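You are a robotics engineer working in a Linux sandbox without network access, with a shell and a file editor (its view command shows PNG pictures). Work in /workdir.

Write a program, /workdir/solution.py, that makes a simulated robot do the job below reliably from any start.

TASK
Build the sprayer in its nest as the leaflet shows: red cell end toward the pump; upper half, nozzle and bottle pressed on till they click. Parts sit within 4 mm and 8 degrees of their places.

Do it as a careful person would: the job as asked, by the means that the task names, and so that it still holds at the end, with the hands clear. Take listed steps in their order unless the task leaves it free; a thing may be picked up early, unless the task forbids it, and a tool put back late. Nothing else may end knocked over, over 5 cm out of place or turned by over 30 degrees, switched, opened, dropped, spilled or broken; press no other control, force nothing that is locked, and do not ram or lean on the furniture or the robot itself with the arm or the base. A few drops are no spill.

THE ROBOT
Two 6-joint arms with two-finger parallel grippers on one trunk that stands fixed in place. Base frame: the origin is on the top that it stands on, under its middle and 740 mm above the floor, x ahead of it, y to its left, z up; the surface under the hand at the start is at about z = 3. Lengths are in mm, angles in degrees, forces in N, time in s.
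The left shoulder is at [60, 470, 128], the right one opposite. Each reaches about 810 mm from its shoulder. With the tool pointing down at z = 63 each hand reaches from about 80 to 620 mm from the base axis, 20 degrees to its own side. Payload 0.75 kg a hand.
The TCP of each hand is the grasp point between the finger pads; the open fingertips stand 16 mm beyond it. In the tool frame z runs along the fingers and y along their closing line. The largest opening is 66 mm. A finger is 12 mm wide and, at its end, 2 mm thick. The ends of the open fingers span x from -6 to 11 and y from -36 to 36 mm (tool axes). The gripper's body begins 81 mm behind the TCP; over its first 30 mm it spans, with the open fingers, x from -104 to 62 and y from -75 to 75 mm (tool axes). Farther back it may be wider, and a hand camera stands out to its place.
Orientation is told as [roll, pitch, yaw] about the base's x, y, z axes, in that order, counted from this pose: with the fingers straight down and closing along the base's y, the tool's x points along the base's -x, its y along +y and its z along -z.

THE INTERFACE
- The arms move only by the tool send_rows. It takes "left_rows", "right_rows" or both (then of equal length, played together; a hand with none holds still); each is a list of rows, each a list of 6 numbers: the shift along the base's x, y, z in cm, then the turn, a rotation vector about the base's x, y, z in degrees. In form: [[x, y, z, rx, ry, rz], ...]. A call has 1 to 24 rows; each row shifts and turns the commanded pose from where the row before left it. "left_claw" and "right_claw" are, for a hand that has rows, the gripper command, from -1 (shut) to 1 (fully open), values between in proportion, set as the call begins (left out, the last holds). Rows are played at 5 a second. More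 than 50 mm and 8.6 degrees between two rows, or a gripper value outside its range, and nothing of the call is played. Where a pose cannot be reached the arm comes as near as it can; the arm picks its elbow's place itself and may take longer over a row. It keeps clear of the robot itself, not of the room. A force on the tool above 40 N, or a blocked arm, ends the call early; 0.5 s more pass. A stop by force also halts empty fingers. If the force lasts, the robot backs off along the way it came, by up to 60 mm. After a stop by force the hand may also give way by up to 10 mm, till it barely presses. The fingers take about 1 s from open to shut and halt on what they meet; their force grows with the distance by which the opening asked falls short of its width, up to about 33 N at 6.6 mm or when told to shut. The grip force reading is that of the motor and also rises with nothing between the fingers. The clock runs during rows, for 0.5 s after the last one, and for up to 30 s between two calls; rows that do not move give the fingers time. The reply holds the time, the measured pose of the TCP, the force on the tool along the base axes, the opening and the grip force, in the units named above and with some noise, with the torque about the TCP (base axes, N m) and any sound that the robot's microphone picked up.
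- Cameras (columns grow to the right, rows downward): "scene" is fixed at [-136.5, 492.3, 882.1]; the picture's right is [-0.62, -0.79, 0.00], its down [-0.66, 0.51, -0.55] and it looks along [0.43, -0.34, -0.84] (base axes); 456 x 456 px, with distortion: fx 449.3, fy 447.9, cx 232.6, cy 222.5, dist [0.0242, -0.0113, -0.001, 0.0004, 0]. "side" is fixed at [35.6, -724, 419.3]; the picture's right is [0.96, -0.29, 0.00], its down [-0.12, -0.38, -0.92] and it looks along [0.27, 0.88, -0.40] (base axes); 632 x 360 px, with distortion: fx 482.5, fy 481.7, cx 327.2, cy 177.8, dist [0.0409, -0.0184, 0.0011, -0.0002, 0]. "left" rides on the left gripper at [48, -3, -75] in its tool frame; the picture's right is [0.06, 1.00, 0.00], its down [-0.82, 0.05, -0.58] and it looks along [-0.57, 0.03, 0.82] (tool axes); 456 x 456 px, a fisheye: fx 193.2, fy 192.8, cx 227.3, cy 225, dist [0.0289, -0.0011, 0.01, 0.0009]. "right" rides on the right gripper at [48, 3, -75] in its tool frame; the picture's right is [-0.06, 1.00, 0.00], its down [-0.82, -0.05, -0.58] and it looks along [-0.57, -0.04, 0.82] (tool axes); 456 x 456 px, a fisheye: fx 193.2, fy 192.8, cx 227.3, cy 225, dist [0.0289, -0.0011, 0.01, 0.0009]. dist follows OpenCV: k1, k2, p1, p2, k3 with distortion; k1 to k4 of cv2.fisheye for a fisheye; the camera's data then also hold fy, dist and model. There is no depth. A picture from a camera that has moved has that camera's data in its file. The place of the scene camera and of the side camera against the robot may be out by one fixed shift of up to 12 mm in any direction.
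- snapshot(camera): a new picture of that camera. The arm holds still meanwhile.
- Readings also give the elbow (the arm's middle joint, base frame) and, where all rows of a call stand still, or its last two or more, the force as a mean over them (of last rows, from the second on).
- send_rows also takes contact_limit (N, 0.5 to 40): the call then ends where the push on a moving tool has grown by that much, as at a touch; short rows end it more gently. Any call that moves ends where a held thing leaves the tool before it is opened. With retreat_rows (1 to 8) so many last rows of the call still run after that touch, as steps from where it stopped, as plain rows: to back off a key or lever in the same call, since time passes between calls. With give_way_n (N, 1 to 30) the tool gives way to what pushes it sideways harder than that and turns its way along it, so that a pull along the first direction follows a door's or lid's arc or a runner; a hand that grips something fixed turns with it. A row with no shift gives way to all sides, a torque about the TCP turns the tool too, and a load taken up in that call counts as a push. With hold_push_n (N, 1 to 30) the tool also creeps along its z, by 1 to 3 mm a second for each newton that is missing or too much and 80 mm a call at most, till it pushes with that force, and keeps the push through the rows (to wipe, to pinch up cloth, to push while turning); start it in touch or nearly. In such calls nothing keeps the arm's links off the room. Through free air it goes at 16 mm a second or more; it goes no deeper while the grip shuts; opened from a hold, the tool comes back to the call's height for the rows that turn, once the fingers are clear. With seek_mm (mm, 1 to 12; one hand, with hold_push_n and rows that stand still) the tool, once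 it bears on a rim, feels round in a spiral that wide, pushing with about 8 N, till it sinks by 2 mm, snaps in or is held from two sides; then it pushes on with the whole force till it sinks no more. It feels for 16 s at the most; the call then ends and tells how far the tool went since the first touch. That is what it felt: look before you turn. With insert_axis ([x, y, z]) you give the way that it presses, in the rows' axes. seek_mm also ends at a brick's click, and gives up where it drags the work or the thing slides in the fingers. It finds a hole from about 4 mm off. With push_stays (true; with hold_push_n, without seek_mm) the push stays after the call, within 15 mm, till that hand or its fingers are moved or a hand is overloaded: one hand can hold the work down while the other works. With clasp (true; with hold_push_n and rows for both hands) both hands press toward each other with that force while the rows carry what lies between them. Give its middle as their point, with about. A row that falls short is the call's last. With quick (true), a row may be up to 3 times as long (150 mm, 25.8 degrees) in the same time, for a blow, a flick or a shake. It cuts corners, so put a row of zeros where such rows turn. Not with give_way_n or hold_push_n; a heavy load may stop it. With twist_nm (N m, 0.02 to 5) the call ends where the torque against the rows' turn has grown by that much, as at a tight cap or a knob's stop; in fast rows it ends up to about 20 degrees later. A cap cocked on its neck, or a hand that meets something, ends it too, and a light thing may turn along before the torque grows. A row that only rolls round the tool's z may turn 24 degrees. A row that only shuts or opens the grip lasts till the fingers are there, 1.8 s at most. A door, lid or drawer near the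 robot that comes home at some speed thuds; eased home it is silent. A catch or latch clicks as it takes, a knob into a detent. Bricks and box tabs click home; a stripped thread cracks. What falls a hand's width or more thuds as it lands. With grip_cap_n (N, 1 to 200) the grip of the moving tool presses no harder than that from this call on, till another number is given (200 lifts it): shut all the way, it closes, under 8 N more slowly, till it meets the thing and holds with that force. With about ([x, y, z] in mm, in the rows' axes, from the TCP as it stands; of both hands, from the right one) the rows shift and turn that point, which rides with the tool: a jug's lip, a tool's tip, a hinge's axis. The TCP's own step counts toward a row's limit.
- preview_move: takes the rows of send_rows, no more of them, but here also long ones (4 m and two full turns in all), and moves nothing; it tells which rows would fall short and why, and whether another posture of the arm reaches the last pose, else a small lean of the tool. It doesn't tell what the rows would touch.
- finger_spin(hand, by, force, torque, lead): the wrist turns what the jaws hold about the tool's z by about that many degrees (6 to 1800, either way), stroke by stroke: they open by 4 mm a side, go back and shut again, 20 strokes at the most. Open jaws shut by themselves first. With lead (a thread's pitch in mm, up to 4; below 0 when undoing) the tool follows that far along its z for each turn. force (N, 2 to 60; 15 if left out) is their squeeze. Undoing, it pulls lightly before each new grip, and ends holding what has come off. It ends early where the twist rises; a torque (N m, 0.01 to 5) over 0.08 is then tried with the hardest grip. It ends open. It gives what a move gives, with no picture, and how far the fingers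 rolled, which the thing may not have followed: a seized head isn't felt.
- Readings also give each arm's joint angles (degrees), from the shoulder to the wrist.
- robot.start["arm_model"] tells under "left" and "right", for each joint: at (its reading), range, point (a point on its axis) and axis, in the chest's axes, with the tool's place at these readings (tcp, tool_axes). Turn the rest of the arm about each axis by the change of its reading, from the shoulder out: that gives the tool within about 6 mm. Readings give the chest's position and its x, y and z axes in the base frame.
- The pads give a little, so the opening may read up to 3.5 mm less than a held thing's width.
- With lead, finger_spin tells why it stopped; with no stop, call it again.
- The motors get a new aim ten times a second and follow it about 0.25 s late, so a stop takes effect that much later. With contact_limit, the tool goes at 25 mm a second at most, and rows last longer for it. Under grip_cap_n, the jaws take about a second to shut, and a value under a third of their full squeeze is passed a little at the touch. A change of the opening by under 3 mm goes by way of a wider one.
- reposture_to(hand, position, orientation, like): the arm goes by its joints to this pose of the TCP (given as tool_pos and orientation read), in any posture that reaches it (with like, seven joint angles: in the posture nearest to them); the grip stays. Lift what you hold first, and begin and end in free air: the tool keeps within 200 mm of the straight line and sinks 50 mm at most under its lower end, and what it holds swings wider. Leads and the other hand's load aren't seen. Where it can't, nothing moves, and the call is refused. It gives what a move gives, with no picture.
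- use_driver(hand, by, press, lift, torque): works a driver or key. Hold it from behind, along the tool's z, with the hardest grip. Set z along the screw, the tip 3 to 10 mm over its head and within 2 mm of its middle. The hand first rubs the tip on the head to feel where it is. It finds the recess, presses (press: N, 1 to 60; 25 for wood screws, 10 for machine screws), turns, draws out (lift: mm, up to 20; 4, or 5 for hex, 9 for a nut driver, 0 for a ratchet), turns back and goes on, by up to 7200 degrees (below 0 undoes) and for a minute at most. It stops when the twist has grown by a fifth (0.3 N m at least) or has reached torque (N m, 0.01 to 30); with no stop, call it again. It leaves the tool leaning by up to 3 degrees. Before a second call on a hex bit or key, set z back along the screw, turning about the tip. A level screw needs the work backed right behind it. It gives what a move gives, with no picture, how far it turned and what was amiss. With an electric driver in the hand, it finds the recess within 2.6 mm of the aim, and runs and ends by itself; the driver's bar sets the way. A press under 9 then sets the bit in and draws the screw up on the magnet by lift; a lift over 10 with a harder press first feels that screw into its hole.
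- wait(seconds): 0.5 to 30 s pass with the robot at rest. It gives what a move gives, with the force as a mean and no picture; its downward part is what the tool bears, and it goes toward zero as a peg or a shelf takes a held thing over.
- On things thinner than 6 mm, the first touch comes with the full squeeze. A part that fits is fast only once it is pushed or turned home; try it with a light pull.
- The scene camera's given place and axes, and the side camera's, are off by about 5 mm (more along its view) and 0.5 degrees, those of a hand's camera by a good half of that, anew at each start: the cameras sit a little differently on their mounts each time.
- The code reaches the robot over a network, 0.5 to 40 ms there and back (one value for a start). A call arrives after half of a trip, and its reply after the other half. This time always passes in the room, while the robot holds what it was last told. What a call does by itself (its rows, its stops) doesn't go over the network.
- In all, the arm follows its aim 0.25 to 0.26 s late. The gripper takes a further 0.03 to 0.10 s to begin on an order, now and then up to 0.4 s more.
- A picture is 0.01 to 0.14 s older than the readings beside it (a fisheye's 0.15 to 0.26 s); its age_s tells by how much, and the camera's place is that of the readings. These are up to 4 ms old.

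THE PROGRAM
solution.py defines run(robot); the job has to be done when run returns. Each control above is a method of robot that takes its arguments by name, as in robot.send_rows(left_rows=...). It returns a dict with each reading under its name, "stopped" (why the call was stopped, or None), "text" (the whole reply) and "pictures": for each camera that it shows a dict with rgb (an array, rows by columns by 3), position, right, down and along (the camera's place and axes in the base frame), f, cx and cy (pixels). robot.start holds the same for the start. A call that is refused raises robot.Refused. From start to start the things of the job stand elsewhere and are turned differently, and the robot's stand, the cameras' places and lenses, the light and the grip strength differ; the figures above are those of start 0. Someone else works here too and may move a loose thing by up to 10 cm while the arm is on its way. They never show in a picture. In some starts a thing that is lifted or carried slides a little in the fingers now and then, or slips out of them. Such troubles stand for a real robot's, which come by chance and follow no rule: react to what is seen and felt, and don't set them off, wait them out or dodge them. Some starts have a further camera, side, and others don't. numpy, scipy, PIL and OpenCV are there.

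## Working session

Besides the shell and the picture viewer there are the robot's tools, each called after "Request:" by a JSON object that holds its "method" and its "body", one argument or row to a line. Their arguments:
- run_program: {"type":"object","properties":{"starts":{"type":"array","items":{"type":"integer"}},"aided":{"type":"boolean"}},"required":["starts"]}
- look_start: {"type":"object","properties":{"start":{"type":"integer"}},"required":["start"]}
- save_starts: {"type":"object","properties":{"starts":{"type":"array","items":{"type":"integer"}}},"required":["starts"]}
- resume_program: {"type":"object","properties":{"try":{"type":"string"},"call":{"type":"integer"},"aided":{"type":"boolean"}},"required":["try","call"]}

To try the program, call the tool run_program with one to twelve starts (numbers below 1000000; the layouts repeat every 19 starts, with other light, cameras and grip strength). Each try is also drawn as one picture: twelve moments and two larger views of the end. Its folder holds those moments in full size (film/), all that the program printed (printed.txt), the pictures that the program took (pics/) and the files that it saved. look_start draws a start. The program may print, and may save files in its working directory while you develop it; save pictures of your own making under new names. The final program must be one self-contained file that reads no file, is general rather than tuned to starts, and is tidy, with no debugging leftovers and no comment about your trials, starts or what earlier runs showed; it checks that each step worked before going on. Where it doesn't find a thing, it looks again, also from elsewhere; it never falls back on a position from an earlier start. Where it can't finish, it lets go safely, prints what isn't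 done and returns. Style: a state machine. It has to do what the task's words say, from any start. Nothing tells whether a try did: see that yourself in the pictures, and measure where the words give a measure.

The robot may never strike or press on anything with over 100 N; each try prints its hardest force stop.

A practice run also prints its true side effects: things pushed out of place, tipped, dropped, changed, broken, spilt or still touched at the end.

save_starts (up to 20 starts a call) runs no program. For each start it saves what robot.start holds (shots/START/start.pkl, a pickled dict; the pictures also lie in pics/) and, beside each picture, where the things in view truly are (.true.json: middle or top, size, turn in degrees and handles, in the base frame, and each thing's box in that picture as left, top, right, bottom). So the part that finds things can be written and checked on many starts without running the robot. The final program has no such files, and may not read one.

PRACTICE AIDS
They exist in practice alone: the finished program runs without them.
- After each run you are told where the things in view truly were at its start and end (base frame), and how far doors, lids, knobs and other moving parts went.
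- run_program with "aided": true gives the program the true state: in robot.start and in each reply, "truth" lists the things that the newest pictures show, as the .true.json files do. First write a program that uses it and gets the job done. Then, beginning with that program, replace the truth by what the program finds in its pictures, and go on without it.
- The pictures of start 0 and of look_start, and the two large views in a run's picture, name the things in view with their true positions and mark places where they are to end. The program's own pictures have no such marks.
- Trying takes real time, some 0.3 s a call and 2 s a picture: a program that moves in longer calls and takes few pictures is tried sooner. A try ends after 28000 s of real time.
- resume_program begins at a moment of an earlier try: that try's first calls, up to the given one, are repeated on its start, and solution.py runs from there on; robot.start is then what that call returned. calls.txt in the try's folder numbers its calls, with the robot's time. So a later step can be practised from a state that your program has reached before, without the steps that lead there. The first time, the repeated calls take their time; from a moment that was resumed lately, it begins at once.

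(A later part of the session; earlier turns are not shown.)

```bash
cd /workdir; cat src/c_vision.py
```

```text
# ---------------------------------------------------------------- pictures and what they tell

class View:
    """One picture of a hand's fisheye camera."""

    def __init__(self, picture):
        self.rgb = cv2.GaussianBlur(picture['rgb'].astype(np.float32), (0, 0), 0.5)
        self.focal = np.array([picture['f'], picture['fy']])
        self.centre = np.array([picture['cx'], picture['cy']])
        self.dist = np.array(picture['dist'])
        u, _, v = np.linalg.svd(np.array([picture['right'], picture['down'], picture['along']]).T)
        self.told = frame(picture['position'])
        self.told[:3, :3] = u @ v
        self.pose = self.told
        red, green, blue = cv2.split(self.rgb + 8)
        cool = 2 * (blue - red) / (blue + red)
        self.tints = {'dark': -np.log(red + green + blue + 70), 'white': blue / 128, 'shell': blue / 128,
                      'grey': cool, 'blue': cool, 'cell': 2 * (red + blue - 2 * green) / (red + blue + 2 * green),
                      'any': cv2.merge([green / 128, cool * 2])}

    def pixels(self, points):
        local = carry(inv(self.pose), points)
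        off = np.maximum(norm(local[..., :2]), 1e-9)
        angle = np.arctan2(off, local[..., 2])
        bent = angle * np.polyval(np.r_[self.dist[::-1], 1], angle ** 2)
        return self.centre + self.focal * local[..., :2] * (bent / off)[..., None]

    def covers(self, pixels):
        """Whether pixels lie in the lens's circle and above the gripper's body."""
        return (norm(pixels - self.centre) < 1.1 * self.focal[0]) & (pixels[..., 1] < self.centre[1] + 0.6 * self.focal[1])

    def edges(self, pixels, normals, tints, span):
        """How far along each normal the nearest clear fall of its tint lies; nan where there is none."""
        steps = np.arange(-span - 1, span + 1.01, 0.5)
        found = np.full(len(pixels), np.nan)
        for tint in set(tints):
            i = np.flatnonzero(tints == tint)
            line = pixels[i, None] + normals[i, None] * steps[None, :, None]
            side = normals[i, None, ::-1] * [1, -1]
            level = sum(cv2.remap(self.tints[tint], (line + k * side).astype(np.float32), None, cv2.INTER_LINEAR)
                        for k in (-1, 0, 1)) / 3
            fall = level[:, :-2] - level[:, 2:]
            fall = (norm(fall) if tint == 'any' else fall) * self.covers(line[:, 1:-1])
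            peak = (fall[:, 1:-1] >= fall[:, :-2]) & (fall[:, 1:-1] >= fall[:, 2:])
            merit = np.where(peak, fall[:, 1:-1], 0) * np.exp(-0.5 * (steps[2:-2] / (0.8 * span)) ** 2)
            row, j = np.arange(len(i)), merit.argmax(1)
            a, b, c = fall[row, j], fall[row, j + 1], fall[row, j + 2]
            fine = np.clip(0.5 * (a - c) / np.minimum(a - 2 * b + c, -1e-9), -0.5, 0.5)
            found[i] = np.where(merit[row, j] > 0.04, steps[j + 2] + 0.5 * fine, np.nan)
        return found

    def sample(self, tint, points, blocked):
        """A tint at rows of points in space; nan where the picture does not show them."""
        pixels = self.pixels(points).astype(np.float32)
        shows = self.covers(pixels) & ~blocked(points.reshape(-1, 3)).reshape(points.shape[:2])
        return np.where(shows, cv2.remap(self.tints[tint], pixels, None, cv2.INTER_LINEAR), np.nan)

    def slopes(self, tint, ground):
        """For sixteen headings, how clearly a tint falls that way at each point of a level grid."""
        pixels = self.pixels(ground).astype(np.float32)
        headings = np.arange(16) * math.pi / 8
        fall = np.zeros((16, *ground.shape[:2]), np.float32)
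        for plane in cv2.split(self.tints[tint]):
            plane = cv2.GaussianBlur(plane, (0, 0), 0.8)
            steep = np.hypot(*[cv2.Sobel(plane, -1, *order) for order in ((1, 0), (0, 1))]) / 8
            steep, level = [cv2.remap(image, pixels, None, cv2.INTER_LINEAR) for image in (steep, plane)]
            bearing = np.arctan2(-cv2.Sobel(level, -1, 1, 0), -cv2.Sobel(level, -1, 0, 1))
            agree = np.cos(bearing - headings[:, None, None].astype(np.float32))
            agree = np.abs(agree) if tint == 'any' else np.maximum(agree, 0)
            fall = np.maximum(fall, agree ** 8 * np.clip(steep / 0.04 - 0.2, 0, 1))
        return np.array([cv2.dilate(image, np.ones((3, 3))) for image in fall * self.covers(pixels)])

    def spot(self, shape, rest, blocked, turns=None, count=6):
        """The poses, with their merits, at which the outline of a body lying like `rest` best matches the picture."""
        points, out, tints = shape.from_above(rest)
        middle = points.mean(0)
        radius = norm(points[:, :2] - middle[:2]).max()
        step = float(np.clip(radius / 22, 1.2, 3))
        cells = int(min(1.25 * self.pose[2, 3] + radius / 2, 200 * step) / step)
        x, y = np.meshgrid(*[self.pose[axis, 3] + np.arange(-cells, cells + 1) * step for axis in (0, 1)], indexing='ij')
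        ground = np.dstack([x, y, 0 * x + middle[2]])
        coarse = ground[::4, ::4]
        hidden = blocked(coarse.reshape(-1, 3)).reshape(coarse.shape[:2]) | ~self.covers(self.pixels(coarse))
        hidden = np.kron(hidden, np.ones((4, 4), bool))[:len(x), :len(x)]
        pad = int(radius / step) + 2
        falls = {tint: np.pad(np.where(hidden, np.float32(0.2), self.slopes(tint, ground)), ((0, 0), (pad, pad), (pad, pad)),
                              constant_values=0.2) for tint in set(tints)}
        best, turned = np.zeros(x.shape, np.float32), np.zeros(x.shape)
        for turn in np.arange(*(turns or (0, 360)), min(2 * step / radius / RAD, 8)):
            swing = spin(z=turn)
            offsets = (carry(swing, points - middle)[:, :2] / step).round().astype(int) + pad
            sectors = ((np.arctan2(out[:, 1], out[:, 0]) / RAD + turn) / 22.5).round().astype(int) % 16
            merit = np.zeros(x.shape, np.float32)
            for (i, j), sector, tint in zip(offsets, sectors, tints):
                merit += falls[tint][sector, i:i + len(x), j:j + len(x)]
            turned[merit > best], best = turn, np.maximum(merit, best)
        found = []
        for _ in range(count):
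            i, j = np.unravel_index(cv2.GaussianBlur(best, (0, 0), 0.6).argmax(), best.shape)
            found.append((float(best[i, j]) / len(points), frame(ground[i, j], (0, 0, turned[i, j])) @ frame(-middle) @ rest))
            best[norm(ground - ground[i, j]) < 0.4 * radius] = 0
        return found


class Thing:
    """A body with its believed pose: in the base frame, or in the tool frame of the arm that holds it."""

    def __init__(self, name, shape, world):
        self.name, self.shape = name, shape
        self.own, self.holder, self.known = np.eye(4), None, False
        self.freedom, self.bed, self.least = np.ones(6), None, 0.0
        self.slot = world.enlist(np.ones(6))

    @property
    def pose(self):
        return self.holder.pose() @ self.own if self.holder else self.own

    def state(self):
        return self.own

    def restore(self, state, change):
        self.own = state @ frame(change[:3], change[3:])


class World:
    """One Kalman filter over the poses of all things and the errors of both arms' readings."""

    def __init__(self):
        self.cov = np.zeros((0, 0))
        self.things, self.arms, self.clicks = [], [], 0

    def enlist(self, doubt):
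        start = len(self.cov)
        self.cov = np.pad(self.cov, (0, len(doubt)))
        slot = np.arange(start, len(self.cov))
        self.cov[slot, slot] = np.square(doubt)
        return slot

    def add(self, name, shape):
        self.things.append(Thing(name, shape, self))
        return self.things[-1]

    def suppose(self, thing, pose, doubt, holder=None):
        """Believe a new pose, with this doubt along and about the thing's own axes."""
        thing.own, thing.holder, thing.known = pose, holder, True
        self.cov[thing.slot] = self.cov[:, thing.slot] = 0
        self.loosen(thing, doubt)

    def loosen(self, thing, doubt):
        self.cov[thing.slot, thing.slot] += np.square(doubt * thing.freedom)

    def doubt(self, thing):
        return np.sqrt(self.cov[thing.slot, thing.slot])

    def outline(self, view, thing, poses):
        """The points of a thing's outline that should show as edges, with their outward directions and tints.

        Also gives what share of the whole outline they are.
        """
        eye, pose = view.pose[:3, 3], poses[thing]
        size = np.ptp(thing.shape.points, axis=0).max() / norm(carry(pose, thing.shape.points.mean(0)) - eye)
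        points, out, solids = thing.shape.outline(carry(inv(pose), eye), np.clip(size / 25, 0.008, 0.03))
        points, out, tints = carry(pose, points), out @ pose[:3, :3].T, thing.shape.tints[solids]
        probes = points + out * 0.006 * norm(points - eye)[:, None]

        def shown(other, among):
            back, margin = inv(poses[other]), 1.2 if other is not thing and other.holder else 0.0
            depth = other.shape.pierced(carry(back, eye), carry(back, probes[among]), margin)
            alike = (tints[among, None] == other.shape.tints) & np.isfinite(depth)
            return among[~(alike | (depth < 1)).any(1)]
        whole = shown(thing, np.arange(len(points)))
        shows = whole[view.covers(view.pixels(points[whole]))]
        for other in poses:
            if other is not thing and other is not thing.bed:
                shows = shown(other, shows)
        return (points[shows], out[shows], tints[shows]), len(shows) / max(len(whole), 1)

    def equations(self, view, arm, thing, sample, span, hint=None):
        """Misfits of a thing's outline in pixels, and how they change with each of the filter's unknowns."""
        points, out, tints = sample
        pixels = view.pixels(points)
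        slope = np.stack([view.pixels(points + 0.1 * axis) - pixels for axis in np.eye(3)], 1) / 0.1
        run = np.einsum('ni,nij->nj', np.cross(out, unit(points - view.pose[:3, 3])), slope)
        normals = unit(run[:, ::-1] * [1, -1])
        normals *= np.sign(np.einsum('ni,nij,nj->n', out, slope, normals))[:, None]
        if hint is None:
            misfit = view.edges(pixels, normals, tints, span)
        else:
            misfit = ((view.pixels(carry(view.pose @ hint @ inv(thing.pose), points)) - pixels) * normals).sum(1)
        pull = np.einsum('nij,nj->ni', slope, normals)
        rows = np.zeros((len(points), len(self.cov)))
        pose = thing.pose
        rows[:, thing.slot] = np.c_[pull @ pose[:3, :3], np.cross(points - pose[:3, 3], pull) @ pose[:3, :3] * RAD]
        for mover, sign in ((arm, -1), (thing.holder, 1)):
            if mover and thing.holder is not arm:
                rows[:, mover.slot] = sign * np.c_[pull, np.cross(points - mover.pose()[:3, 3], pull) * RAD] @ mover.error_map()
        return misfit, rows, pixels

    def fit(self, view, arm, things, hints=None):
        """Fit the things' outlines to a picture. Gives for each the share of its visible outline that was
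        found, and the share that is visible. Hints are rough poses in the camera's frame to start from.
        """
        owners = self.things + self.arms
        states = [owner.state() for owner in owners]
        change, size = np.zeros(len(self.cov)), len(self.cov)
        scores, info = {}, np.zeros((size, size))
        spans = {}
        for shrink in (8,) * 2 * bool(hints) + (1, 1, 0.7, 0.5, 0.35, 0.25, 0.15, 0, 0):
            view.pose = arm.pose() @ arm.mount
            poses = {thing: thing.pose for thing in self.things if thing.known}
            info, pull = np.zeros((size, size)), np.zeros(size)
            view.marks = []  #DEV
            for thing in things:
                sample, visible = self.outline(view, thing, poses)
                if len(sample[0]) < 8 or visible < thing.least:
                    scores[thing] = (0.0, 0.0)
                    continue
                if thing not in spans:
                    rows = self.equations(view, arm, thing, sample, 2)[1]
                    spans[thing] = min(2.5 * np.sqrt(((rows @ self.cov) * rows).sum(1).mean()), 14)
                span = 2 + shrink * spans[thing]
                misfit, rows, pixels = self.equations(view, arm, thing, sample, span, hints[thing] if shrink > 1 else None)
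                view.marks.append((pixels, misfit))  #DEV
                scores[thing] = (float(np.mean(np.abs(misfit) < 1)), visible)
                spread, misfit = span / 4, np.nan_to_num(misfit, nan=1e3)
                weight = (1 + (misfit / spread) ** 2) ** -1.5 / min(spread, 4) ** 2 * min(0.3, 30 / len(misfit))
                info += rows.T @ (rows * weight[:, None])
                pull += rows.T @ (weight * misfit)
            change = self.cov @ np.linalg.solve(np.eye(size) + info @ self.cov, pull + info @ change)
            for owner, state in zip(owners, states):
                owner.restore(state, change[owner.slot])
        cov = np.linalg.solve(np.eye(size) + self.cov @ info, self.cov)
        self.cov = (cov + cov.T) / 2
        view.pose = arm.pose() @ arm.mount
        return scores

    def listen(self, reply):
        """Keep count of the latches that are engaged."""
        heard = str(reply.get('heard'))
        self.clicks += heard.count('snap') - heard.count('pop')
        if reply.get('heard'): dbg('   HEARD', heard, self.clicks)  #DEV

    def memo(self):
        return self.cov.copy(), [owner.state() for owner in self.things + self.arms]

    def recall(self, memo):
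        self.cov = memo[0].copy()
        for owner, state in zip(self.things + self.arms, memo[1]):
            owner.restore(state, np.zeros(len(owner.slot)))
```

```bash
cd /workdir; cat src/d_arm.py src/e_parts.py
```

```text
# ---------------------------------------------------------------- the arms

class Trouble(Exception):
    """A step did not go as it should."""


class Arm:
    """One arm: its kinematics, the errors of its readings, and moves that allow for its joints' friction."""

    JOINTS = [0, 1, 3, 4, 5, 6]
    FRICTION = np.array([0.15, 0.8, 0.33, 0.17, 0.17, 0.15])
    DRIFT = np.array([1.2, 1.2, 1.2, 0.4, 0.4, 0.4])

    def __init__(self, robot, side, world):
        self.robot, self.side, self.world = robot, side, world
        start, model = robot.start, robot.start['arm_model'][side]
        chest = np.array(start['chest position']).round()
        self.zero = np.array(model['at'])[self.JOINTS]
        self.range = np.array(model['range'])[self.JOINTS]
        self.pivots = np.array(model['point'])[self.JOINTS] + chest
        self.axes = unit(np.array(model['axis'])[self.JOINTS])
        u, _, v = np.linalg.svd(np.array(model['tool_axes']).T)
        self.rest = frame(np.array(model['tcp']) + chest)
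        self.rest[:3, :3] = u @ v
        self.q, self.aim, self.sag = self.zero.copy(), self.zero.copy(), np.zeros(6)
        self.error = np.zeros(12)
        self.slot = world.enlist(np.r_[np.full(6, 1.6), self.DRIFT])
        world.arms.append(self)
        self.fingers = world.add(side + ' fingers', None)
        world.suppose(self.fingers, np.eye(4), (3, 3, 4, 0.2, 0.2, 0.2), self)
        self.opening, self.held, self.grip = None, None, None
        self.take(start)
        self.told_mount = inv(self.chain(self.q)[0]) @ View(start['pictures'][side]).told
        self.mount = self.told_mount

    def chain(self, q):
        """The tool's pose at these joint angles, and its change per degree of each joint."""
        link, pivots, axes = np.eye(4), [], []
        for pivot, axis, angle in zip(self.pivots, self.axes, q - self.zero):
            pivots.append(carry(link, pivot))
            axes.append(link[:3, :3] @ axis)
            joint = frame(turn=axis * angle)
            joint[:3, 3] = pivot - joint[:3, :3] @ pivot
            link = link @ joint
        tool = link @ self.rest
        return tool, np.c_[np.cross(axes, tool[:3, 3] - pivots) * RAD, axes].T

    def solve(self, tool, q):
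        """Joint angles near q that give this pose by the readings, or None."""
        weight = np.array([1, 1, 1, 3, 3, 3.0])
        for _ in range(30):
            now, slope = self.chain(q)
            miss, slope = gap(tool, now) * weight, slope * weight[:, None]
            if norm(miss) < 0.005:
                return q
            step = np.linalg.solve(slope.T @ slope + 0.002 * np.eye(6), slope.T @ miss)
            q = q + step * min(1, 25 / np.abs(step).max())
        return None

    def posture(self, tool, margin=0.0):
        """Joint angles, well inside the arm's reach, that truly put the tool at this pose, or None."""
        tool = moved(tool, -self.error[6:])
        out, now = tool[:3, 3] - 200 * tool[:3, 2] - self.pivots[1], self.rest[:3, 3] - self.pivots[1]
        q = self.zero.copy()
        q[0] += (math.atan2(out[1], out[0]) - math.atan2(now[1], now[0])) / RAD * self.axes[0, 2]
        now, slope = self.chain(q)
        q[5] += gap(tool, now)[3:] @ slope[3:, 5]
        q = self.solve(tool, q)
        if q is None:
            return None
        q = (q - self.error[:6] + 180) % 360 - 180
        low = np.maximum(self.range[:, 0] + 3, [-180, -180, 26, -100, 15, -180]) + margin
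        high = np.minimum(self.range[:, 1] - 3, [180, 180, 180, 100, 180, 180]) - margin
        return q if (q > low).all() and (q < high).all() else None

    def pose(self):
        """Where the tool truly is."""
        return moved(self.chain(self.q + self.error[:6])[0], self.error[6:])

    def error_map(self):
        return np.c_[self.chain(self.q + self.error[:6])[1], np.eye(6)]

    def state(self):
        return self.error

    def restore(self, state, change):
        self.error = state + change

    def arrive(self, tool):
        """Take a new reading of the pose; what was known of the local error fades with the way gone."""
        way = gap(tool, self.chain(self.q)[0])
        q = self.solve(tool, self.q)
        self.q = self.q if q is None else q
        keep = math.exp(-(norm(way[:3]) + 2 * norm(way[3:])) / 200)
        local, cov = self.slot[6:], self.world.cov
        self.error = self.error * np.repeat([1, keep], 6)
        cov[local] *= keep
        cov[:, local] *= keep
        cov[local, local] += self.DRIFT ** 2 * (1 - keep ** 2)

    def take(self, reply):
        tool = frame(reply[self.side + '_tool_pos'])
        tool[:3, :3] = Rotation.from_euler('xyz', reply[self.side + '_orientation'], degrees=True).as_matrix()
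        self.arrive(tool @ DOWN)
        self.force = np.array(reply.get(self.side + '_mean force', reply[self.side + '_wrist_force']))
        self.world.listen(reply)
        opening = reply[self.side + '_opening']
        if self.opening is None or abs(opening - self.opening) > 0.3:
            self.opening, self.fingers.shape = opening, finger_shape(opening)

    def snap(self):
        reply = self.robot.snapshot(camera=self.side)
        self.world.listen(reply)
        view = View(reply['pictures'][self.side])
        self.arrive(view.told @ inv(self.told_mount))
        local = self.slot[6:]
        self.world.cov[local, local] += (self.DRIFT * 0.25) ** 2
        view.pose = self.pose() @ self.mount
        return view

    def sync(self):
        """Make the commanded pose a known one: where the tool is now."""
        tool = self.chain(self.q)[0]
        turn = Rotation.from_matrix((tool @ DOWN)[:3, :3]).as_euler('xyz', degrees=True)
        self.aim = self.q.copy()
        self.take(self.robot.reposture_to(hand=self.side, position=tool[:3, 3].tolist(), orientation=turn.tolist(),
                                          like=np.insert(self.q, 2, 0).tolist()))

    def play(self, aims, still=0, opening=None):
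        """Command these joint angles one after the other, then stand still for some rows."""
        aims = [self.aim] + [q for a, b in zip([self.aim] + aims, aims) for q in self.ramp(a, b)]
        poses = [self.chain(q)[0] for q in aims]
        rows = [(gap(b, a) * [0.1, 0.1, 0.1, 1, 1, 1]).tolist() for a, b in zip(poses, poses[1:])] + [[0.0] * 6] * still
        claw = {} if opening is None else {self.side + '_claw': float(np.clip(opening / 33 - 1, -1, 1))}
        for first in range(0, len(rows), 24):
            reply = self.robot.send_rows(**{self.side + '_rows': rows[first:first + 24]}, **claw)
            self.take(reply)
            if reply['stopped'] or 'out of reach' in reply['text']:
                dbg('CUT', self.side, reply['stopped'], [l for l in reply['text'].split('\n') if 'reach' in l])  #DEV
                self.sync()
                raise Trouble('the %s arm was stopped: %s' % (self.side, reply['stopped'] or 'out of reach'))
        self.aim = aims[-1]

    def line(self, start, goal, stride=35.0):
        """Joint angles on the way from one posture to another, with the tool on a straight line."""
        first = self.chain(start)[0]
        way = self.chain(goal)[0][:3, 3] - first[:3, 3]
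        count = math.ceil(max(norm(way) / stride, np.abs(goal - start).max() / (stride / 5), 1))
        path = []
        for share in np.arange(1, count + 1) / count:
            q = start + (goal - start) * share
            tool = self.chain(q)[0]
            tool[:3, 3] = first[:3, 3] + way * share
            straight = self.solve(tool, q)
            path.append(q if straight is None else straight)
        return path

    def follow(self, path, still=0, learn=0.6, opening=None):
        """Lead the joints along a path, each one ahead by its friction; learn their sag from what is left."""
        aims, slack = [], self.aim - self.q - self.sag
        for before, q in zip([self.q] + path, path):
            slack = np.where(np.abs(q - before) > 0.02, self.FRICTION * np.sign(q - before), slack)
            aims.append(q + self.sag + slack)
        self.play(aims, still, opening)
        self.sag = self.sag + learn * np.clip(path[-1] - self.q, -2, 2)

    def lean(self, step):
        """Shift the command by a step and leave the rest to the arm's softness: for work in contact."""
        q = self.solve(moved(self.chain(self.aim)[0], step), self.aim)
        self.play([self.aim if q is None else q], 3)

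    def ramp(self, start, end):
        """Joint aims from one to another, in steps that fit in a row."""
        way = gap(self.chain(end)[0], self.chain(start)[0])
        count = math.ceil(max(norm(way[:3]) / 46, norm(way[3:]) / 8, 1))
        return [start + (end - start) * share for share in np.arange(1, count + 1) / count]

    def trim(self, tool, weight):
        """One small move toward a pose, made with those joints alone that are worth breaking loose."""
        slope = self.error_map()[:, :6] * weight[:, None]
        miss = gap(tool, self.pose()) * weight
        best = None
        for choice in range(1, 64):
            loose = (choice >> np.arange(6)) & 1 > 0
            step = np.zeros(6)
            step[loose] = np.linalg.lstsq(slope[:, loose], miss, rcond=None)[0]
            cost = np.sum((miss - slope @ step) ** 2) + np.sum((0.1 * slope[:, loose]) ** 2)
            if best is None or cost < best[0]:
                best = cost, loose, step
        _, loose, step = best
        goal = self.q + step
        self.play([np.where(loose, goal + self.sag + self.FRICTION * np.sign(step), self.aim)], 1)
        self.sag = self.sag + 0.35 * np.clip(goal - self.q, -0.8, 0.8) * loose

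    def settle(self, tool, within, weight=(1, 1, 0.3, 0.4, 0.4, 0.4), tries=10):
        """Trim in free air until the tool is this near to a pose."""
        weight = np.array(weight)
        for i in range(tries):
            if norm(gap(tool, self.pose()) * weight) < within * (1 + i / tries):
                break
            self.trim(tool, weight)
        dbg('   settle', i, gap(tool, self.pose()).round(1))  #DEV

    def go(self, tool, stride=35.0, still=0, **options):
        goal = self.posture(tool)
        if goal is None:
            raise Trouble('a pose is out of the %s arm\'s reach' % self.side)
        self.follow(self.line(self.q, goal, stride), still, **options)

    def sweep(self, height):
        """The step that lifts the tool by this much along the arc about the shoulder."""
        arc = self.error_map()[:, 1]
        return arc / arc[2] * height

    def touch_down(self, depth, force, until=lambda: False):
        """Lower the tool by the shoulder alone, so that no other joint strays, till it bears with this force."""
        start, idle = self.pose()[2, 3], self.force[2]
        aim = self.aim.copy()
        aim[1] = max(aim[1], self.q[1] + self.sag[1] + 0.35)
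        while start - self.pose()[2, 3] < depth and not until():
            before, aim = self.pose()[2, 3], aim + [0, 0.27, 0, 0, 0, 0]
            self.play([aim], 2)
            lag = (aim - self.q - self.sag)[1] - self.FRICTION[1]
            if before - self.pose()[2, 3] < 0.4 and (self.force[2] - max(idle, 1) > force and lag > 0.1 or lag > 0.15 * force):
                break
        dbg('   touch', round(start - self.pose()[2, 3], 1), 'F', round(idle, 1), self.force[2], 'lag', (aim - self.q - self.sag)[1].round(1))  #DEV

    def ease(self):
        """Stop pressing."""
        self.play([self.q + self.sag + np.clip(self.aim - self.q - self.sag, -0.6 * self.FRICTION, 0.6 * self.FRICTION)], 1)


# ---------------------------------------------------------------- the parts, their grips and their places

class Grip:
    """Where the pads meet a part, in its own frame. With yaw 0 they close along its y; the hand may lean about that."""

    LEANS = (0, 10, -10, 20, -20, 30, -30, 38, -38, 45, -45)

    def __init__(self, point, width, yaw=0.0, bite=4.0, room=9.0, cost=0.0, leans=LEANS, flips=(0, 180)):
        self.point, self.width, self.yaw, self.bite, self.room = point, width, yaw, bite, room
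        self.cost, self.leans, self.flips = cost, leans, flips

    def tools(self):
        """Each pose of the tool that makes this grip, with how awkward it is."""
        for flip in self.flips:
            for lean in self.leans:
                yield (frame(self.point, (0, 0, self.yaw)) @ spin(y=lean) @ spin(z=flip) @ DOWN
                       @ frame((-3, 0, self.bite - 15.4)), self.cost + abs(lean) / 10)


def handle_grips(height):
    grips = [Grip((x, 9.5 - 0.05 * x, height), 15, -3, room=10, cost=0.5 + abs(x + 84) / 30) for x in (-84, -108)]
    grips += [Grip((x, 70.6 - 0.056 * x, height), 35, -3.2, room=9, cost=abs(x + 66) / 30) for x in (-66, -88, -110)]
    return grips + [Grip((-142.3, 40, height), 14.5, 90, room=10, cost=3.5)]


def crest(view, pose, blocked, tint, stations, radius):
    """A tint along some lines on the side of a round body that faces the camera."""
    eye = carry(inv(pose), view.pose[:3, 3])
    angles = math.atan2(eye[2], eye[1]) + np.arange(-42, 43, 14) * RAD
    points = [[[x, radius * math.cos(angle), radius * math.sin(angle)] for x in stations] for angle in angles]
    return view.sample(tint, carry(pose, points), blocked)


def red_end(view, pose, blocked):
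    level = np.median(crest(view, pose, blocked, 'blue', (-19, -8, 3, 18, 21), 7), 0)
    return (level[:3].min() - level[3:].max()) / 0.5


def black_ring(view, pose, blocked):
    """A narrow dark ring on an even white head, behind an even motor."""
    x = np.arange(-24, 28, 0.5)
    level = np.log(crest(view, pose, blocked, 'white', x, 12.5) + 0.05)
    motor, head, ring, cap = [level[:, among] for among in (x < -4, (x > 5) & (x < 17), abs(x - 21) < 2.5, x > 23)]
    uneven = np.abs(motor[:, 8:] + motor[:, :-8] - 2 * motor[:, 4:-4]).max() + head.std(1).max()
    return np.median(np.minimum(head.mean(1), cap.max(1)) - ring.min(1)) / (0.16 + 3 * uneven)


def roughness(view, pose, blocked, height):
    lines = [[[x, y, height] for y in np.arange(-90, 45, 3.0)] for x in (-14, -7, 0, 7, 14)]
    steps = np.abs(np.diff(np.log(view.sample('white', carry(pose, lines), blocked) + 0.05)))
    steps = steps[np.isfinite(steps)]
    return np.percentile(steps, 60) if len(steps) > 60 else np.nan


def ribs(view, pose, blocked):
    return roughness(view, pose, blocked, -8) / 0.022


def smooth_back(view, pose, blocked):
    return 0.022 / (roughness(view, pose, blocked, 17) + 1e-3)


class Part:
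    """What is known of a part beforehand.

    seat: its pose in the lower half's frame; free: how far back from there it is clear of everything;
    drop: how far above it is let go; entry: the way it goes in; stock: its pose on the tray, in the nest's frame;
    rests: the ways it can lie on a level surface; axis: the axis that it is round about;
    mark: a test, passed above 1, that tells it and its direction from what has the same outline.
    """

    def __init__(self, name, shape, seat, grips, free, rests, drop=0.0, entry=None, stock=None, axis=None, mark=None):
        self.name, self.shape, self.seat, self.grips, self.free, self.rests = name, shape, seat, grips, free, rests
        self.drop, self.entry, self.stock, self.axis, self.mark = drop, entry, stock, axis, mark


def lying(height, *turn):
    return frame((0, 0, height), turn or (0, 0, 0))


def rod_grips(width, bite, shift):
    return [Grip((x, 0, 0), width, bite=bite, room=room, cost=abs(x) / shift + (9 - room) / 5)
            for x in (0, shift, -shift) for room in (9, 4)]


HOUSING_IN_NEST = frame((58.2, -0.2, 27.5))
PARTS = {part.name: part for part in [
    Part('lower half', LOWER, frame(), handle_grips(-6.5), 20, [lying(20.5, 0, -2.45, 0)], mark=ribs),
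    Part('cell', CELL, frame((-98.8, 80.3, -5)), rod_grips(14.3, 3.5, 9), 12, [lying(7.2)], drop=7, axis=0, mark=red_end),
    Part('pump', PUMP, frame((0, 12, 0), (0, 0, -90)), rod_grips(24, 4, 12), 13, [lying(12)], drop=5, axis=0,
         mark=black_ring),
    Part('collar', COLLAR, frame((-26.7, -57.9, 0)), [Grip((0, 0, 7), 22.6, 90, room=6)], 8, [lying(13.2)], axis=0,
         stock=frame((-55, -241.7, 20))),
    Part('muzzle plate', MUZZLE, frame((0, -95, 0)), [Grip((0, 0, 11), 4.9, bite=4.5, room=7)], 9, [lying(17)],
         stock=frame((109.8, -277.7, 23.3))),
    Part('switch panel', PANEL, frame((0, 94.5, 0)),
         [Grip((0, 0, 11), 6, bite=4.5, room=7), Grip((0, 0, 6.5), 55.5, 90, bite=3.5, room=5, cost=1.5)], 9, [lying(17)],
         stock=frame((109.9, -204.3, 23.3))),
    Part('upper half', UPPER, frame(), handle_grips(7), 12, [lying(0)], mark=smooth_back),
    Part('nozzle', NOZZLE, frame((0, -107.5, 0)), [Grip((0, -1, 0), 17.5, 90, bite=1.2, room=7, leans=(-17,), flips=(180,))],
         13, [lying(8.5)], entry=np.array([0, 1, 0]), axis=1, stock=frame((48.9, -307.5, 15.3))),
    Part('bottle', BOTTLE, frame((-73, -57.9, 0)), [Grip((-5, 0, 0), 36, bite=6)], 23, [lying(18)],
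         entry=np.array([1, 0, 0]), axis=0, stock=frame((-46.1, -302.8, 24.3))),
]}
PRESS_POINTS = [(-5, 10, 19.6), (0, -55, 19.6), (0, 70, 19.6), (-95, 76, 13.4)]
BODY = [(62, 0), (-104, 0)] + [(x, side * y) for x, y in ((62, 35), (25, 75), (0, 75), (-30, 75), (-104, 40)) for side in (-1, 1)]
HAND = np.vstack([[(x, y, z) for x, y in BODY for z in (-81, -111)], box(-40, 40, -40, 40, -220, -220)])
```

```bash
cd /workdir; cat src/f_cell.py
```

```text
# ---------------------------------------------------------------- the workplace: looking, travelling, gripping

class Bench:
    """Both arms and what is known of the things on the table."""

    CRUISE, WALL = 95, 392
    OUTLOOKS = [(0, 10), (-140, -50), (-160, -190), (20, -190), (20, -400), (-140, -330), (110, -90), (-130, 130), (-70, 280),
                (80, 250), (220, 300), (200, 440), (-70, 430), (-200, 280), (60, -540), (-120, -500)]

    def __init__(self, robot):
        self.robot, self.world = robot, World()
        self.arms = [Arm(robot, side, self.world) for side in ('left', 'right')]
        self.nest = self.world.add('nest', NEST_AND_TRAY)
        self.things = {name: self.world.add(name, part.shape) for name, part in PARTS.items()}
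        for name, thing in self.things.items():
            thing.part, thing.bite = PARTS[name], 0.0
            if thing.part.axis is not None:
                thing.freedom[3 + thing.part.axis] = 0
        self.lower, self.upper = self.things['lower half'], self.things['upper half']
        self.things['cell'].bed, self.lower.least = self.lower, 0.12
        self.seated = []

    # ---- seeing

    def calibrate(self, arm, view):
        """Find where the camera sits against the fingers."""
        if self.world.fit(view, arm, [arm.fingers])[arm.fingers][0] < 0.7:
            self.world.suppose(arm.fingers, np.eye(4), (3, 3, 4, 0.2, 0.2, 0.2), arm)
            return False
        arm.mount = inv(arm.fingers.own) @ arm.mount
        self.world.suppose(arm.fingers, np.eye(4), np.zeros(6), arm)
        view.pose = arm.pose() @ arm.mount
        return True

    def orient(self, arm, view):
        """Find the nest in a picture, and with it how far the arm's readings are out."""
        merit, pose = view.spot(self.nest.shape, frame(), self.blocker(view, [arm.fingers]), (-6, 7), 1)[0]
        memo, hints, known = self.world.memo(), {self.nest: inv(view.pose) @ pose}, self.nest.known
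        if not known:
            self.world.suppose(self.nest, frame(pose[:3, 3]), (40, 40, 0, 0, 0, 1))
        found, visible = self.world.fit(view, arm, [self.nest], hints)[self.nest]
        dbg('   orient', arm.side, round(merit, 2), round(found, 2), round(visible, 2), self.nest.own[:2, 3])  #DEV
        if found > 0.7 and visible > 0.15:
            return True
        self.world.recall(memo)
        self.nest.known = known
        return False

    def study(self, arm, view, *things):
        """Fit these things and the fixed ones to a picture; give those that it bears out."""
        anchors = [self.nest] + [self.lower] * (self.lower in self.seated)
        fitted = [thing for thing in dict.fromkeys(anchors + list(things)) if thing.known]
        memo = self.world.memo()
        scores = self.world.fit(view, arm, fitted)
        for thing in [thing for thing in fitted if thing in things and scores[thing][0] < 0.75]:
            narrow = self.world.memo()
            self.world.recall(memo)
            self.world.loosen(thing, (5, 5, 4, 6, 6, 7))
            wide = self.world.memo()
            again = self.world.fit(view, arm, fitted)
            if again[thing][0] > max(scores[thing][0] + 0.12, 0.6):
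                dbg('   widened', thing.name, scores[thing])  #DEV
                memo, scores = wide, again
            else:
                self.world.recall(narrow)
        dbg('   look', len(self.robot.log) - 1, arm.side[0], ' '.join('%s %.2f/%.2f' % (t.name, *scores[t]) for t in fitted if scores[t][1]))  #DEV
        self.robot.note(view)  #DEV
        seen = [thing for thing in fitted if scores[thing][0] > 0.45]
        if any(scores[thing][1] and thing not in seen for thing in fitted):
            self.world.recall(memo)
            self.world.fit(view, arm, seen)
        return [thing for thing in seen if thing not in things or not self.mark(view, thing) < 0.3]

    def mark(self, view, thing):
        """How clearly a part shows what tells it from others and end from end; nan where that is hidden."""
        if thing.part.mark is None or thing.holder or thing in self.seated:
            return np.nan
        return thing.part.mark(view, thing.pose, self.blocker(view, [arm.fingers for arm in self.arms]))

    def look(self, arm, *things):
        return self.study(arm, arm.snap(), *things)

    def blocker(self, view, things):
        """A test for which points in space are hidden by these things or by the leaflet, or lie off the table."""
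        def blocked(points):
            x, y, _ = carry(inv(self.nest.own), points).T
            hidden = ((x > 175) & (y < 160) & (y > -410) | (x > self.WALL + 25)) & self.nest.known
            for thing in things:
                back = inv(thing.pose)
                hidden |= (thing.shape.pierced(carry(back, view.pose[:3, 3]), carry(back, points), 1.5) < 1).any(1)
            return hidden
        return blocked

    def others(self, thing):
        return [other for other in self.things.values() if other.known and other is not thing and not other.holder]

    def relief(self, points, bodies):
        """The height of the highest of some (shape, pose) bodies, or of the table, under each point."""
        points = points * [1, 1, 0]
        eye, height = points.mean(0) + [0, 0, 1e4], np.zeros(len(points))
        for shape, pose in bodies:
            back = inv(pose)
            height = np.maximum(height, 1e4 * (1 - shape.pierced(carry(back, eye), carry(back, points)).min(1)))
        return height

    def recognise(self, arm, view, thing, anywhere=False):
        """Try the likely poses of a part in a picture. If none holds, gives the best place for a closer look."""
        part, eye = thing.part, view.pose[:3, 3]
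        blocked = self.blocker(view, [arm.fingers] + [other for other in self.others(thing) if not anywhere])
        guesses = [guess for rest in part.rests for guess in view.spot(part.shape, raised(rest, 3), blocked)]
        lead, last = None, thing.own
        for merit, pose in sorted(guesses, key=lambda guess: -guess[0])[:6]:
            if merit < 0.42:
                break
            lift = np.median(self.relief(carry(pose, part.shape.points), [(self.nest.shape, self.nest.own)])) - 3
            pose = moved(pose, (eye - pose[:3, 3]) * lift / (eye[2] - pose[2, 3]))
            doubt = (8, 8, 1.5, 1, 1, 4) if thing in (self.lower, self.upper) else (4, 4, 4, 5, 5, 6)
            for flip in (0, 180) if part.axis is not None else (0,):
                memo = self.world.memo()
                self.world.suppose(thing, moved(pose, (0, 0, 0, 0, 0, flip)), doubt)
                found, visible = self.world.fit(view, arm, [thing])[thing]
                mark = self.mark(view, thing) if part.mark else 2
                dbg('   guess', len(self.robot.log) - 1, thing.name, '%.2f' % merit, thing.own[:3, 3].round(), round(heading(thing.own)), '%.2f/%.2f mark %.1f' % (found, visible, mark))  #DEV
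                if found > 0.65 and visible > 0.6 and mark > 1 and norm(thing.own[:3, 3] - eye) < 1.35 * eye[2]:
                    return None
                if lead is None and found > 0.6 and not mark < 0.4:
                    lead = carry(thing.own, part.shape.points.mean(0))
                self.world.recall(memo)
        thing.known, thing.own = False, last
        return lead

    def search(self, thing):
        """Look for a part where it was last seen, then all over the table, then once more from other angles."""
        last = carry(thing.own, thing.shape.points.mean(0))
        places = sorted((carry(self.nest.own, (x, y, 0)) for x, y in self.OUTLOOKS), key=lambda place: norm(place - last))
        for distance, turn in ((220, 0), (190, 50)):
            queue, followed = [last] + places, []
            while queue:
                place = queue.pop(0)
                close = thing not in (self.lower, self.upper) and any(place is lead for lead in followed)
                arm, view = self.peer(place, 150 if close else distance, turn)
                if arm is None:
                    continue
                self.study(arm, view)
                for other in [other for other in self.things.values() if not other.known and other is not thing]:
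                    if other not in self.seated:
                        self.recognise(arm, view, other)
                lead = self.recognise(arm, view, thing, anywhere=turn > 0 or place is last)
                if thing.known:
                    return True
                if lead is not None and len(followed) < 6 and all(norm(lead - old) > 30 for old in followed):
                    followed.append(lead)
                    queue.insert(0, lead)
        return False

    # ---- travelling

    def intrusion(self, points):
        """How deep points lie in the room of the leaflet behind the nest, of the wall, or of the robot's stand."""
        x, y, z = carry(inv(self.nest.own), points).T
        depth = np.min([x - 160 - 0.5 * z, 160 - y, y + 410, 290 - z], 0)
        depth = np.maximum(depth, 3 * (points[:, 0] - self.nest.own[0, 3] - self.WALL)) * self.nest.known
        depth = np.maximum(depth, 5 * (np.where(z < 75, 65, 40) - norm(points[:, :2])))
        for arm in self.arms:
            depth = np.maximum(depth, np.minimum(95 - norm(points[:, :2] - arm.pivots[0, :2]), 190 - z))
        return max(depth.max(), 0)

    def cramped(self, tool, load=None):
        """How far the hand, and what it carries, would reach into room that is better left alone."""
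        hand = carry(tool, HAND)
        points = hand if load is None else np.vstack([hand, carry(tool @ load.own, load.shape.points[::7])])
        return max(self.intrusion(points), 3 * (48 - hand[:, 2].min()))

    def above(self, arm, tool, height):
        """The posture over a pose at a height, drawn in toward the shoulder as far as the reach demands."""
        tool = raised(tool, max(height - tool[2, 3], 0))
        inward = np.r_[unit(arm.pivots[0, :2] - tool[:2, 3]), 0]
        for draw in range(0, 120, 8):
            q = arm.posture(moved(tool, inward * draw))
            if q is not None:
                return q
        return arm.posture(tool) if height <= tool[2, 3] else None

    def travel(self, arm, tool, opening=None, alone=True):
        """Go to a pose, or as nearly over it as the reach allows, by way of a safe height."""
        goal = self.above(arm, tool, 0)
        if goal is None:
            raise Trouble('a pose is out of the %s arm\'s reach' % arm.side)
        way, stops = gap(tool, arm.pose()), [arm.q, goal]
        if norm(way[:2]) > 25 or np.abs(goal - arm.q).max() > 15:
            if alone:
                self.make_way(arm)
            ends = [self.above(arm, end, self.CRUISE) for end in (arm.pose(), tool)]
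            first, last = [stop if end is None else end for stop, end in zip(stops, ends)]
            stops = [arm.q, first, *self.detour(arm, first, last), last, goal]
        path = [q for a, b in zip(stops, stops[1:]) if b is goal or np.abs(a - b).max() > 0.3 for q in arm.line(a, b)]
        arm.follow(path, still=2, opening=opening)

    def detour(self, arm, first, last):
        """Postures to pass through, if the straight way is cramped."""
        def worst(*stops):
            return max(self.cramped(arm.chain(q)[0], arm.held) for a, b in zip(stops, stops[1:]) for q in arm.line(a, b, 60))

        def shifted(q, step):
            tool = moved(arm.chain(q)[0], step)
            return arm.solve(tool, q) if arm.posture(tool) is not None else None
        best, enough = (worst(first, last), []), max(worst(first, first), worst(last, last)) + 3
        middle = arm.line(first, last)
        for step in ((0, 0, 90), (-70, 0, 40), (0, 70, 70), (-70, 70, 50), (70, 0, 70), (0, -70, 70), (-130, 0, 50)):
            for stops in ([middle[len(middle) // 2]], [first, last], [first], [last]):
                if best[0] <= enough:
                    return best[1]
                stops = [shifted(q, np.array(step)) for q in stops]
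                if all(q is not None for q in stops):
                    best = min(best, (worst(first, *stops, last), stops), key=lambda option: option[0])
        if best[0] > enough: dbg('   CRAMPED WAY', best[0], enough)  #DEV
        return best[1]

    def send_home(self, arm):
        first = self.above(arm, arm.pose(), 130)
        first, last = arm.q if first is None else first, arm.posture(frame((250, 0.8 * arm.pivots[0, 1], 170)) @ DOWN)
        stops = [arm.q, first, *self.detour(arm, first, last), last]
        arm.follow([q for a, b in zip(stops, stops[1:]) for q in arm.line(a, b)])

    def mate(self, arm):
        return self.arms[arm is self.arms[0]]

    def make_way(self, arm):
        """Send the other arm to its own side."""
        other = self.mate(arm)
        if abs(other.pose()[1, 3]) < 0.6 * abs(other.pivots[0, 1]) or other.pose()[2, 3] < 130:
            self.send_home(other)

    def outlook(self, arm, point, distance, slant, lean, turn=0.0):
        """The tool pose that has the camera look at a point from its shoulder's side, or None if it can't be taken."""
        out = point[:2] - arm.pivots[0, :2]
        bearing = frame((*point[:2], 10), (0, 0, math.atan2(out[1], out[0]) / RAD + turn))
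        tool = bearing @ spin(y=-lean) @ DOWN
        tool[:3, 3] = carry(bearing @ spin(y=-slant), (0, 0, distance)) - tool[:3, :3] @ arm.mount[:3, 3]
        return tool if tool[2, 3] > 70 and self.cramped(tool) < 5 and arm.posture(tool, 3) is not None else None

    def peer(self, point, distance, turn=0.0):
        """The arm that can look at a point on the table from most nearly straight above, and its picture."""
        options = [(abs(slant) + norm(point[:2] - arm.pivots[0, :2]) / 30, arm, slant)
                   for arm in self.arms for slant in (0, 10, -10, 20, 30, 40, 50)]
        for _, arm, slant in sorted(options, key=lambda option: option[0]):
            tool = self.outlook(arm, point, distance, slant, max(slant - 8, 0), turn)
            if tool is not None:
                self.travel(arm, tool, opening=66)
                return arm, arm.snap()
        return None, None

    def post_lookout(self, arm, housing):
        """Bring the other arm to where it sees the housing from beside this one, and give it; None if it can't."""
        other = self.mate(arm)
        point = carry(housing, (-30, 60 * np.sign(other.pivots[0, 1]), 0))
        for slant, distance in ((32, 210), (38, 230), (45, 250), (50, 300)):
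            tool = self.outlook(other, point, distance, slant, slant)
            if tool is not None:
                mine, theirs = [carry(pose, np.vstack([HAND, box(0, 0, -40, 40, 16, 16)])) for pose in (arm.pose(), tool)]
                across = unit((mine.mean(0) - theirs.mean(0)) * [1, 1, 0])
                if (mine @ across).min() - (theirs @ across).max() > 20:
                    self.travel(other, tool, opening=66, alone=False)
                    return other
        return None

    # ---- gripping

    def stubbed(self, thing, pose, grip, hold):
        """How deep the open fingers would go into the table or into what lies beside a part."""
        half = grip.width / 2
        fingers = [[x, side * y, z] for side in (-1, 1) for z, xs, thick in ((15.4, (-2, 3, 8), 2.6), (0, (-8, 1, 11), 9.3))
                   for x in xs for y in (half + 1.5, half + grip.room, half + grip.room + thick)]
        fingers = carry(pose @ hold, fingers)
        bodies = [(other.shape, other.pose) for other in self.others(thing) + [self.nest] if other not in self.seated]
        return max((self.relief(fingers, bodies) + 1 - fingers[:, 2]).max(), 0)

    def plan(self, thing, start, target):
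        """The least awkward arm, grip and tool pose (in the thing's frame) that take a thing from a pose to another."""
        options = [(cost + (self.cramped(start @ hold) + self.cramped(target @ hold)) / 4, grip, hold)
                   for grip in thing.part.grips for hold, cost in grip.tools()]
        best = 12, None
        for cost, grip, hold in sorted(options, key=lambda option: option[0]):
            if cost < best[0]:
                cost += min(self.stubbed(thing, start, grip, hold), 8)
            for arm in self.arms if cost < best[0] else ():
                postures = [arm.posture(pose @ hold, 3) for pose in (start, target)]
                if all(q is not None for q in postures):
                    total = cost + sum(max(50 - q[2], 0) / 20 + abs(q[5]) / 1000 for q in postures)
                    best = min(best, (total, (arm, grip, hold)), key=lambda option: option[0])
        if best[1]: dbg('   plan', thing.name, round(best[0], 1), best[1][0].side, best[1][1].point, best[1][1].room, 'lean', round(math.acos(min(1, -(start @ best[1][2])[2, 2])) / RAD))  #DEV
        return best[1]

    def pinch(self, thing, arm, grip, hold):
        """Close the fingers on a thing, looking at it on the way down."""
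        def over(back):
            return thing.pose @ hold @ frame((0, 0, thing.bite - back))

        def sight():
            if thing not in self.look(arm, thing):
                thing.known = False
                raise Trouble('the %s is not where it was' % thing.name)
        top = thing.shape.points[:, 2].max() - grip.point[2] + grip.bite
        self.travel(arm, over(top + 30), opening=grip.width + 2 * grip.room)
        self.world.loosen(thing, (2, 2, 0.3, 0.3, 0.3, 2))
        sight()
        arm.go(over(top + 4), 15, still=2)
        sight()
        arm.settle(over(top + 4), 1.2)
        arm.go(over(0), 6, still=1, learn=0.3)
        arm.settle(over(0), 0.9, (0.7, 0.7, 1, 0.3, 0.3, 0.3), 5)
        arm.play([], 9, opening=0)
        own = inv(arm.pose()) @ thing.pose
        dbg('   gripped', thing.name, arm.opening, gap(own, inv(hold)).round(1))  #DEV
        if not grip.width - 4 < arm.opening < grip.width + 1.8:
            thing.bite = np.clip(thing.bite + (1 if arm.opening < grip.width else -1), -1.5, 1.5)
            arm.play([], 6, opening=grip.width + 2 * grip.room)
            raise Trouble('the fingers did not close on the %s' % thing.name)
        own[1, 3] -= carry(own, grip.point)[1]
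        self.world.suppose(thing, own, (1.5, 1.5, 1.5, 2, 2, 2), arm)
        arm.held, arm.grip = thing, grip

    def lift(self, arm):
        arm.go(raised(arm.pose(), 10), 4, learn=0)
        arm.follow(arm.line(arm.q, self.above(arm, arm.pose(), 70), 15), still=2)

    def watch(self, arm, lookout=None):
        """See how the held part lies in the fingers, with the hand's own camera or with the other one."""
        self.world.loosen(arm.held, (0.5, 0.5, 0.5, 1, 1, 0.7) if lookout else np.full(6, 0.5))
        if arm.opening < arm.grip.width - 4.2 or arm.held not in self.look(lookout or arm, arm.held):
            raise Trouble('the %s does not lie in the fingers as it should' % arm.held.name)

    def jostle(self):
        """Allow for the housing having slid in the nest at a touch."""
        self.world.loosen(self.lower, (1, 1, 0.1, 0.1, 0.1, 0.5))

    def let_go(self, arm, room=4.0):
        """Open the fingers a little and draw the hand back."""
        thing, pose = arm.held, arm.held.pose
        arm.held = None
        self.world.suppose(thing, pose, (1.5, 1.5, 2, 2, 2, 2))
        arm.play([], 7, opening=arm.opening + 1 + 2 * room)
        arm.go(arm.pose() @ frame((0, 0, -12)), 5, learn=0)
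        arm.go(arm.pose() @ frame((0, 0, -25)), 15, still=4, opening=66)
```

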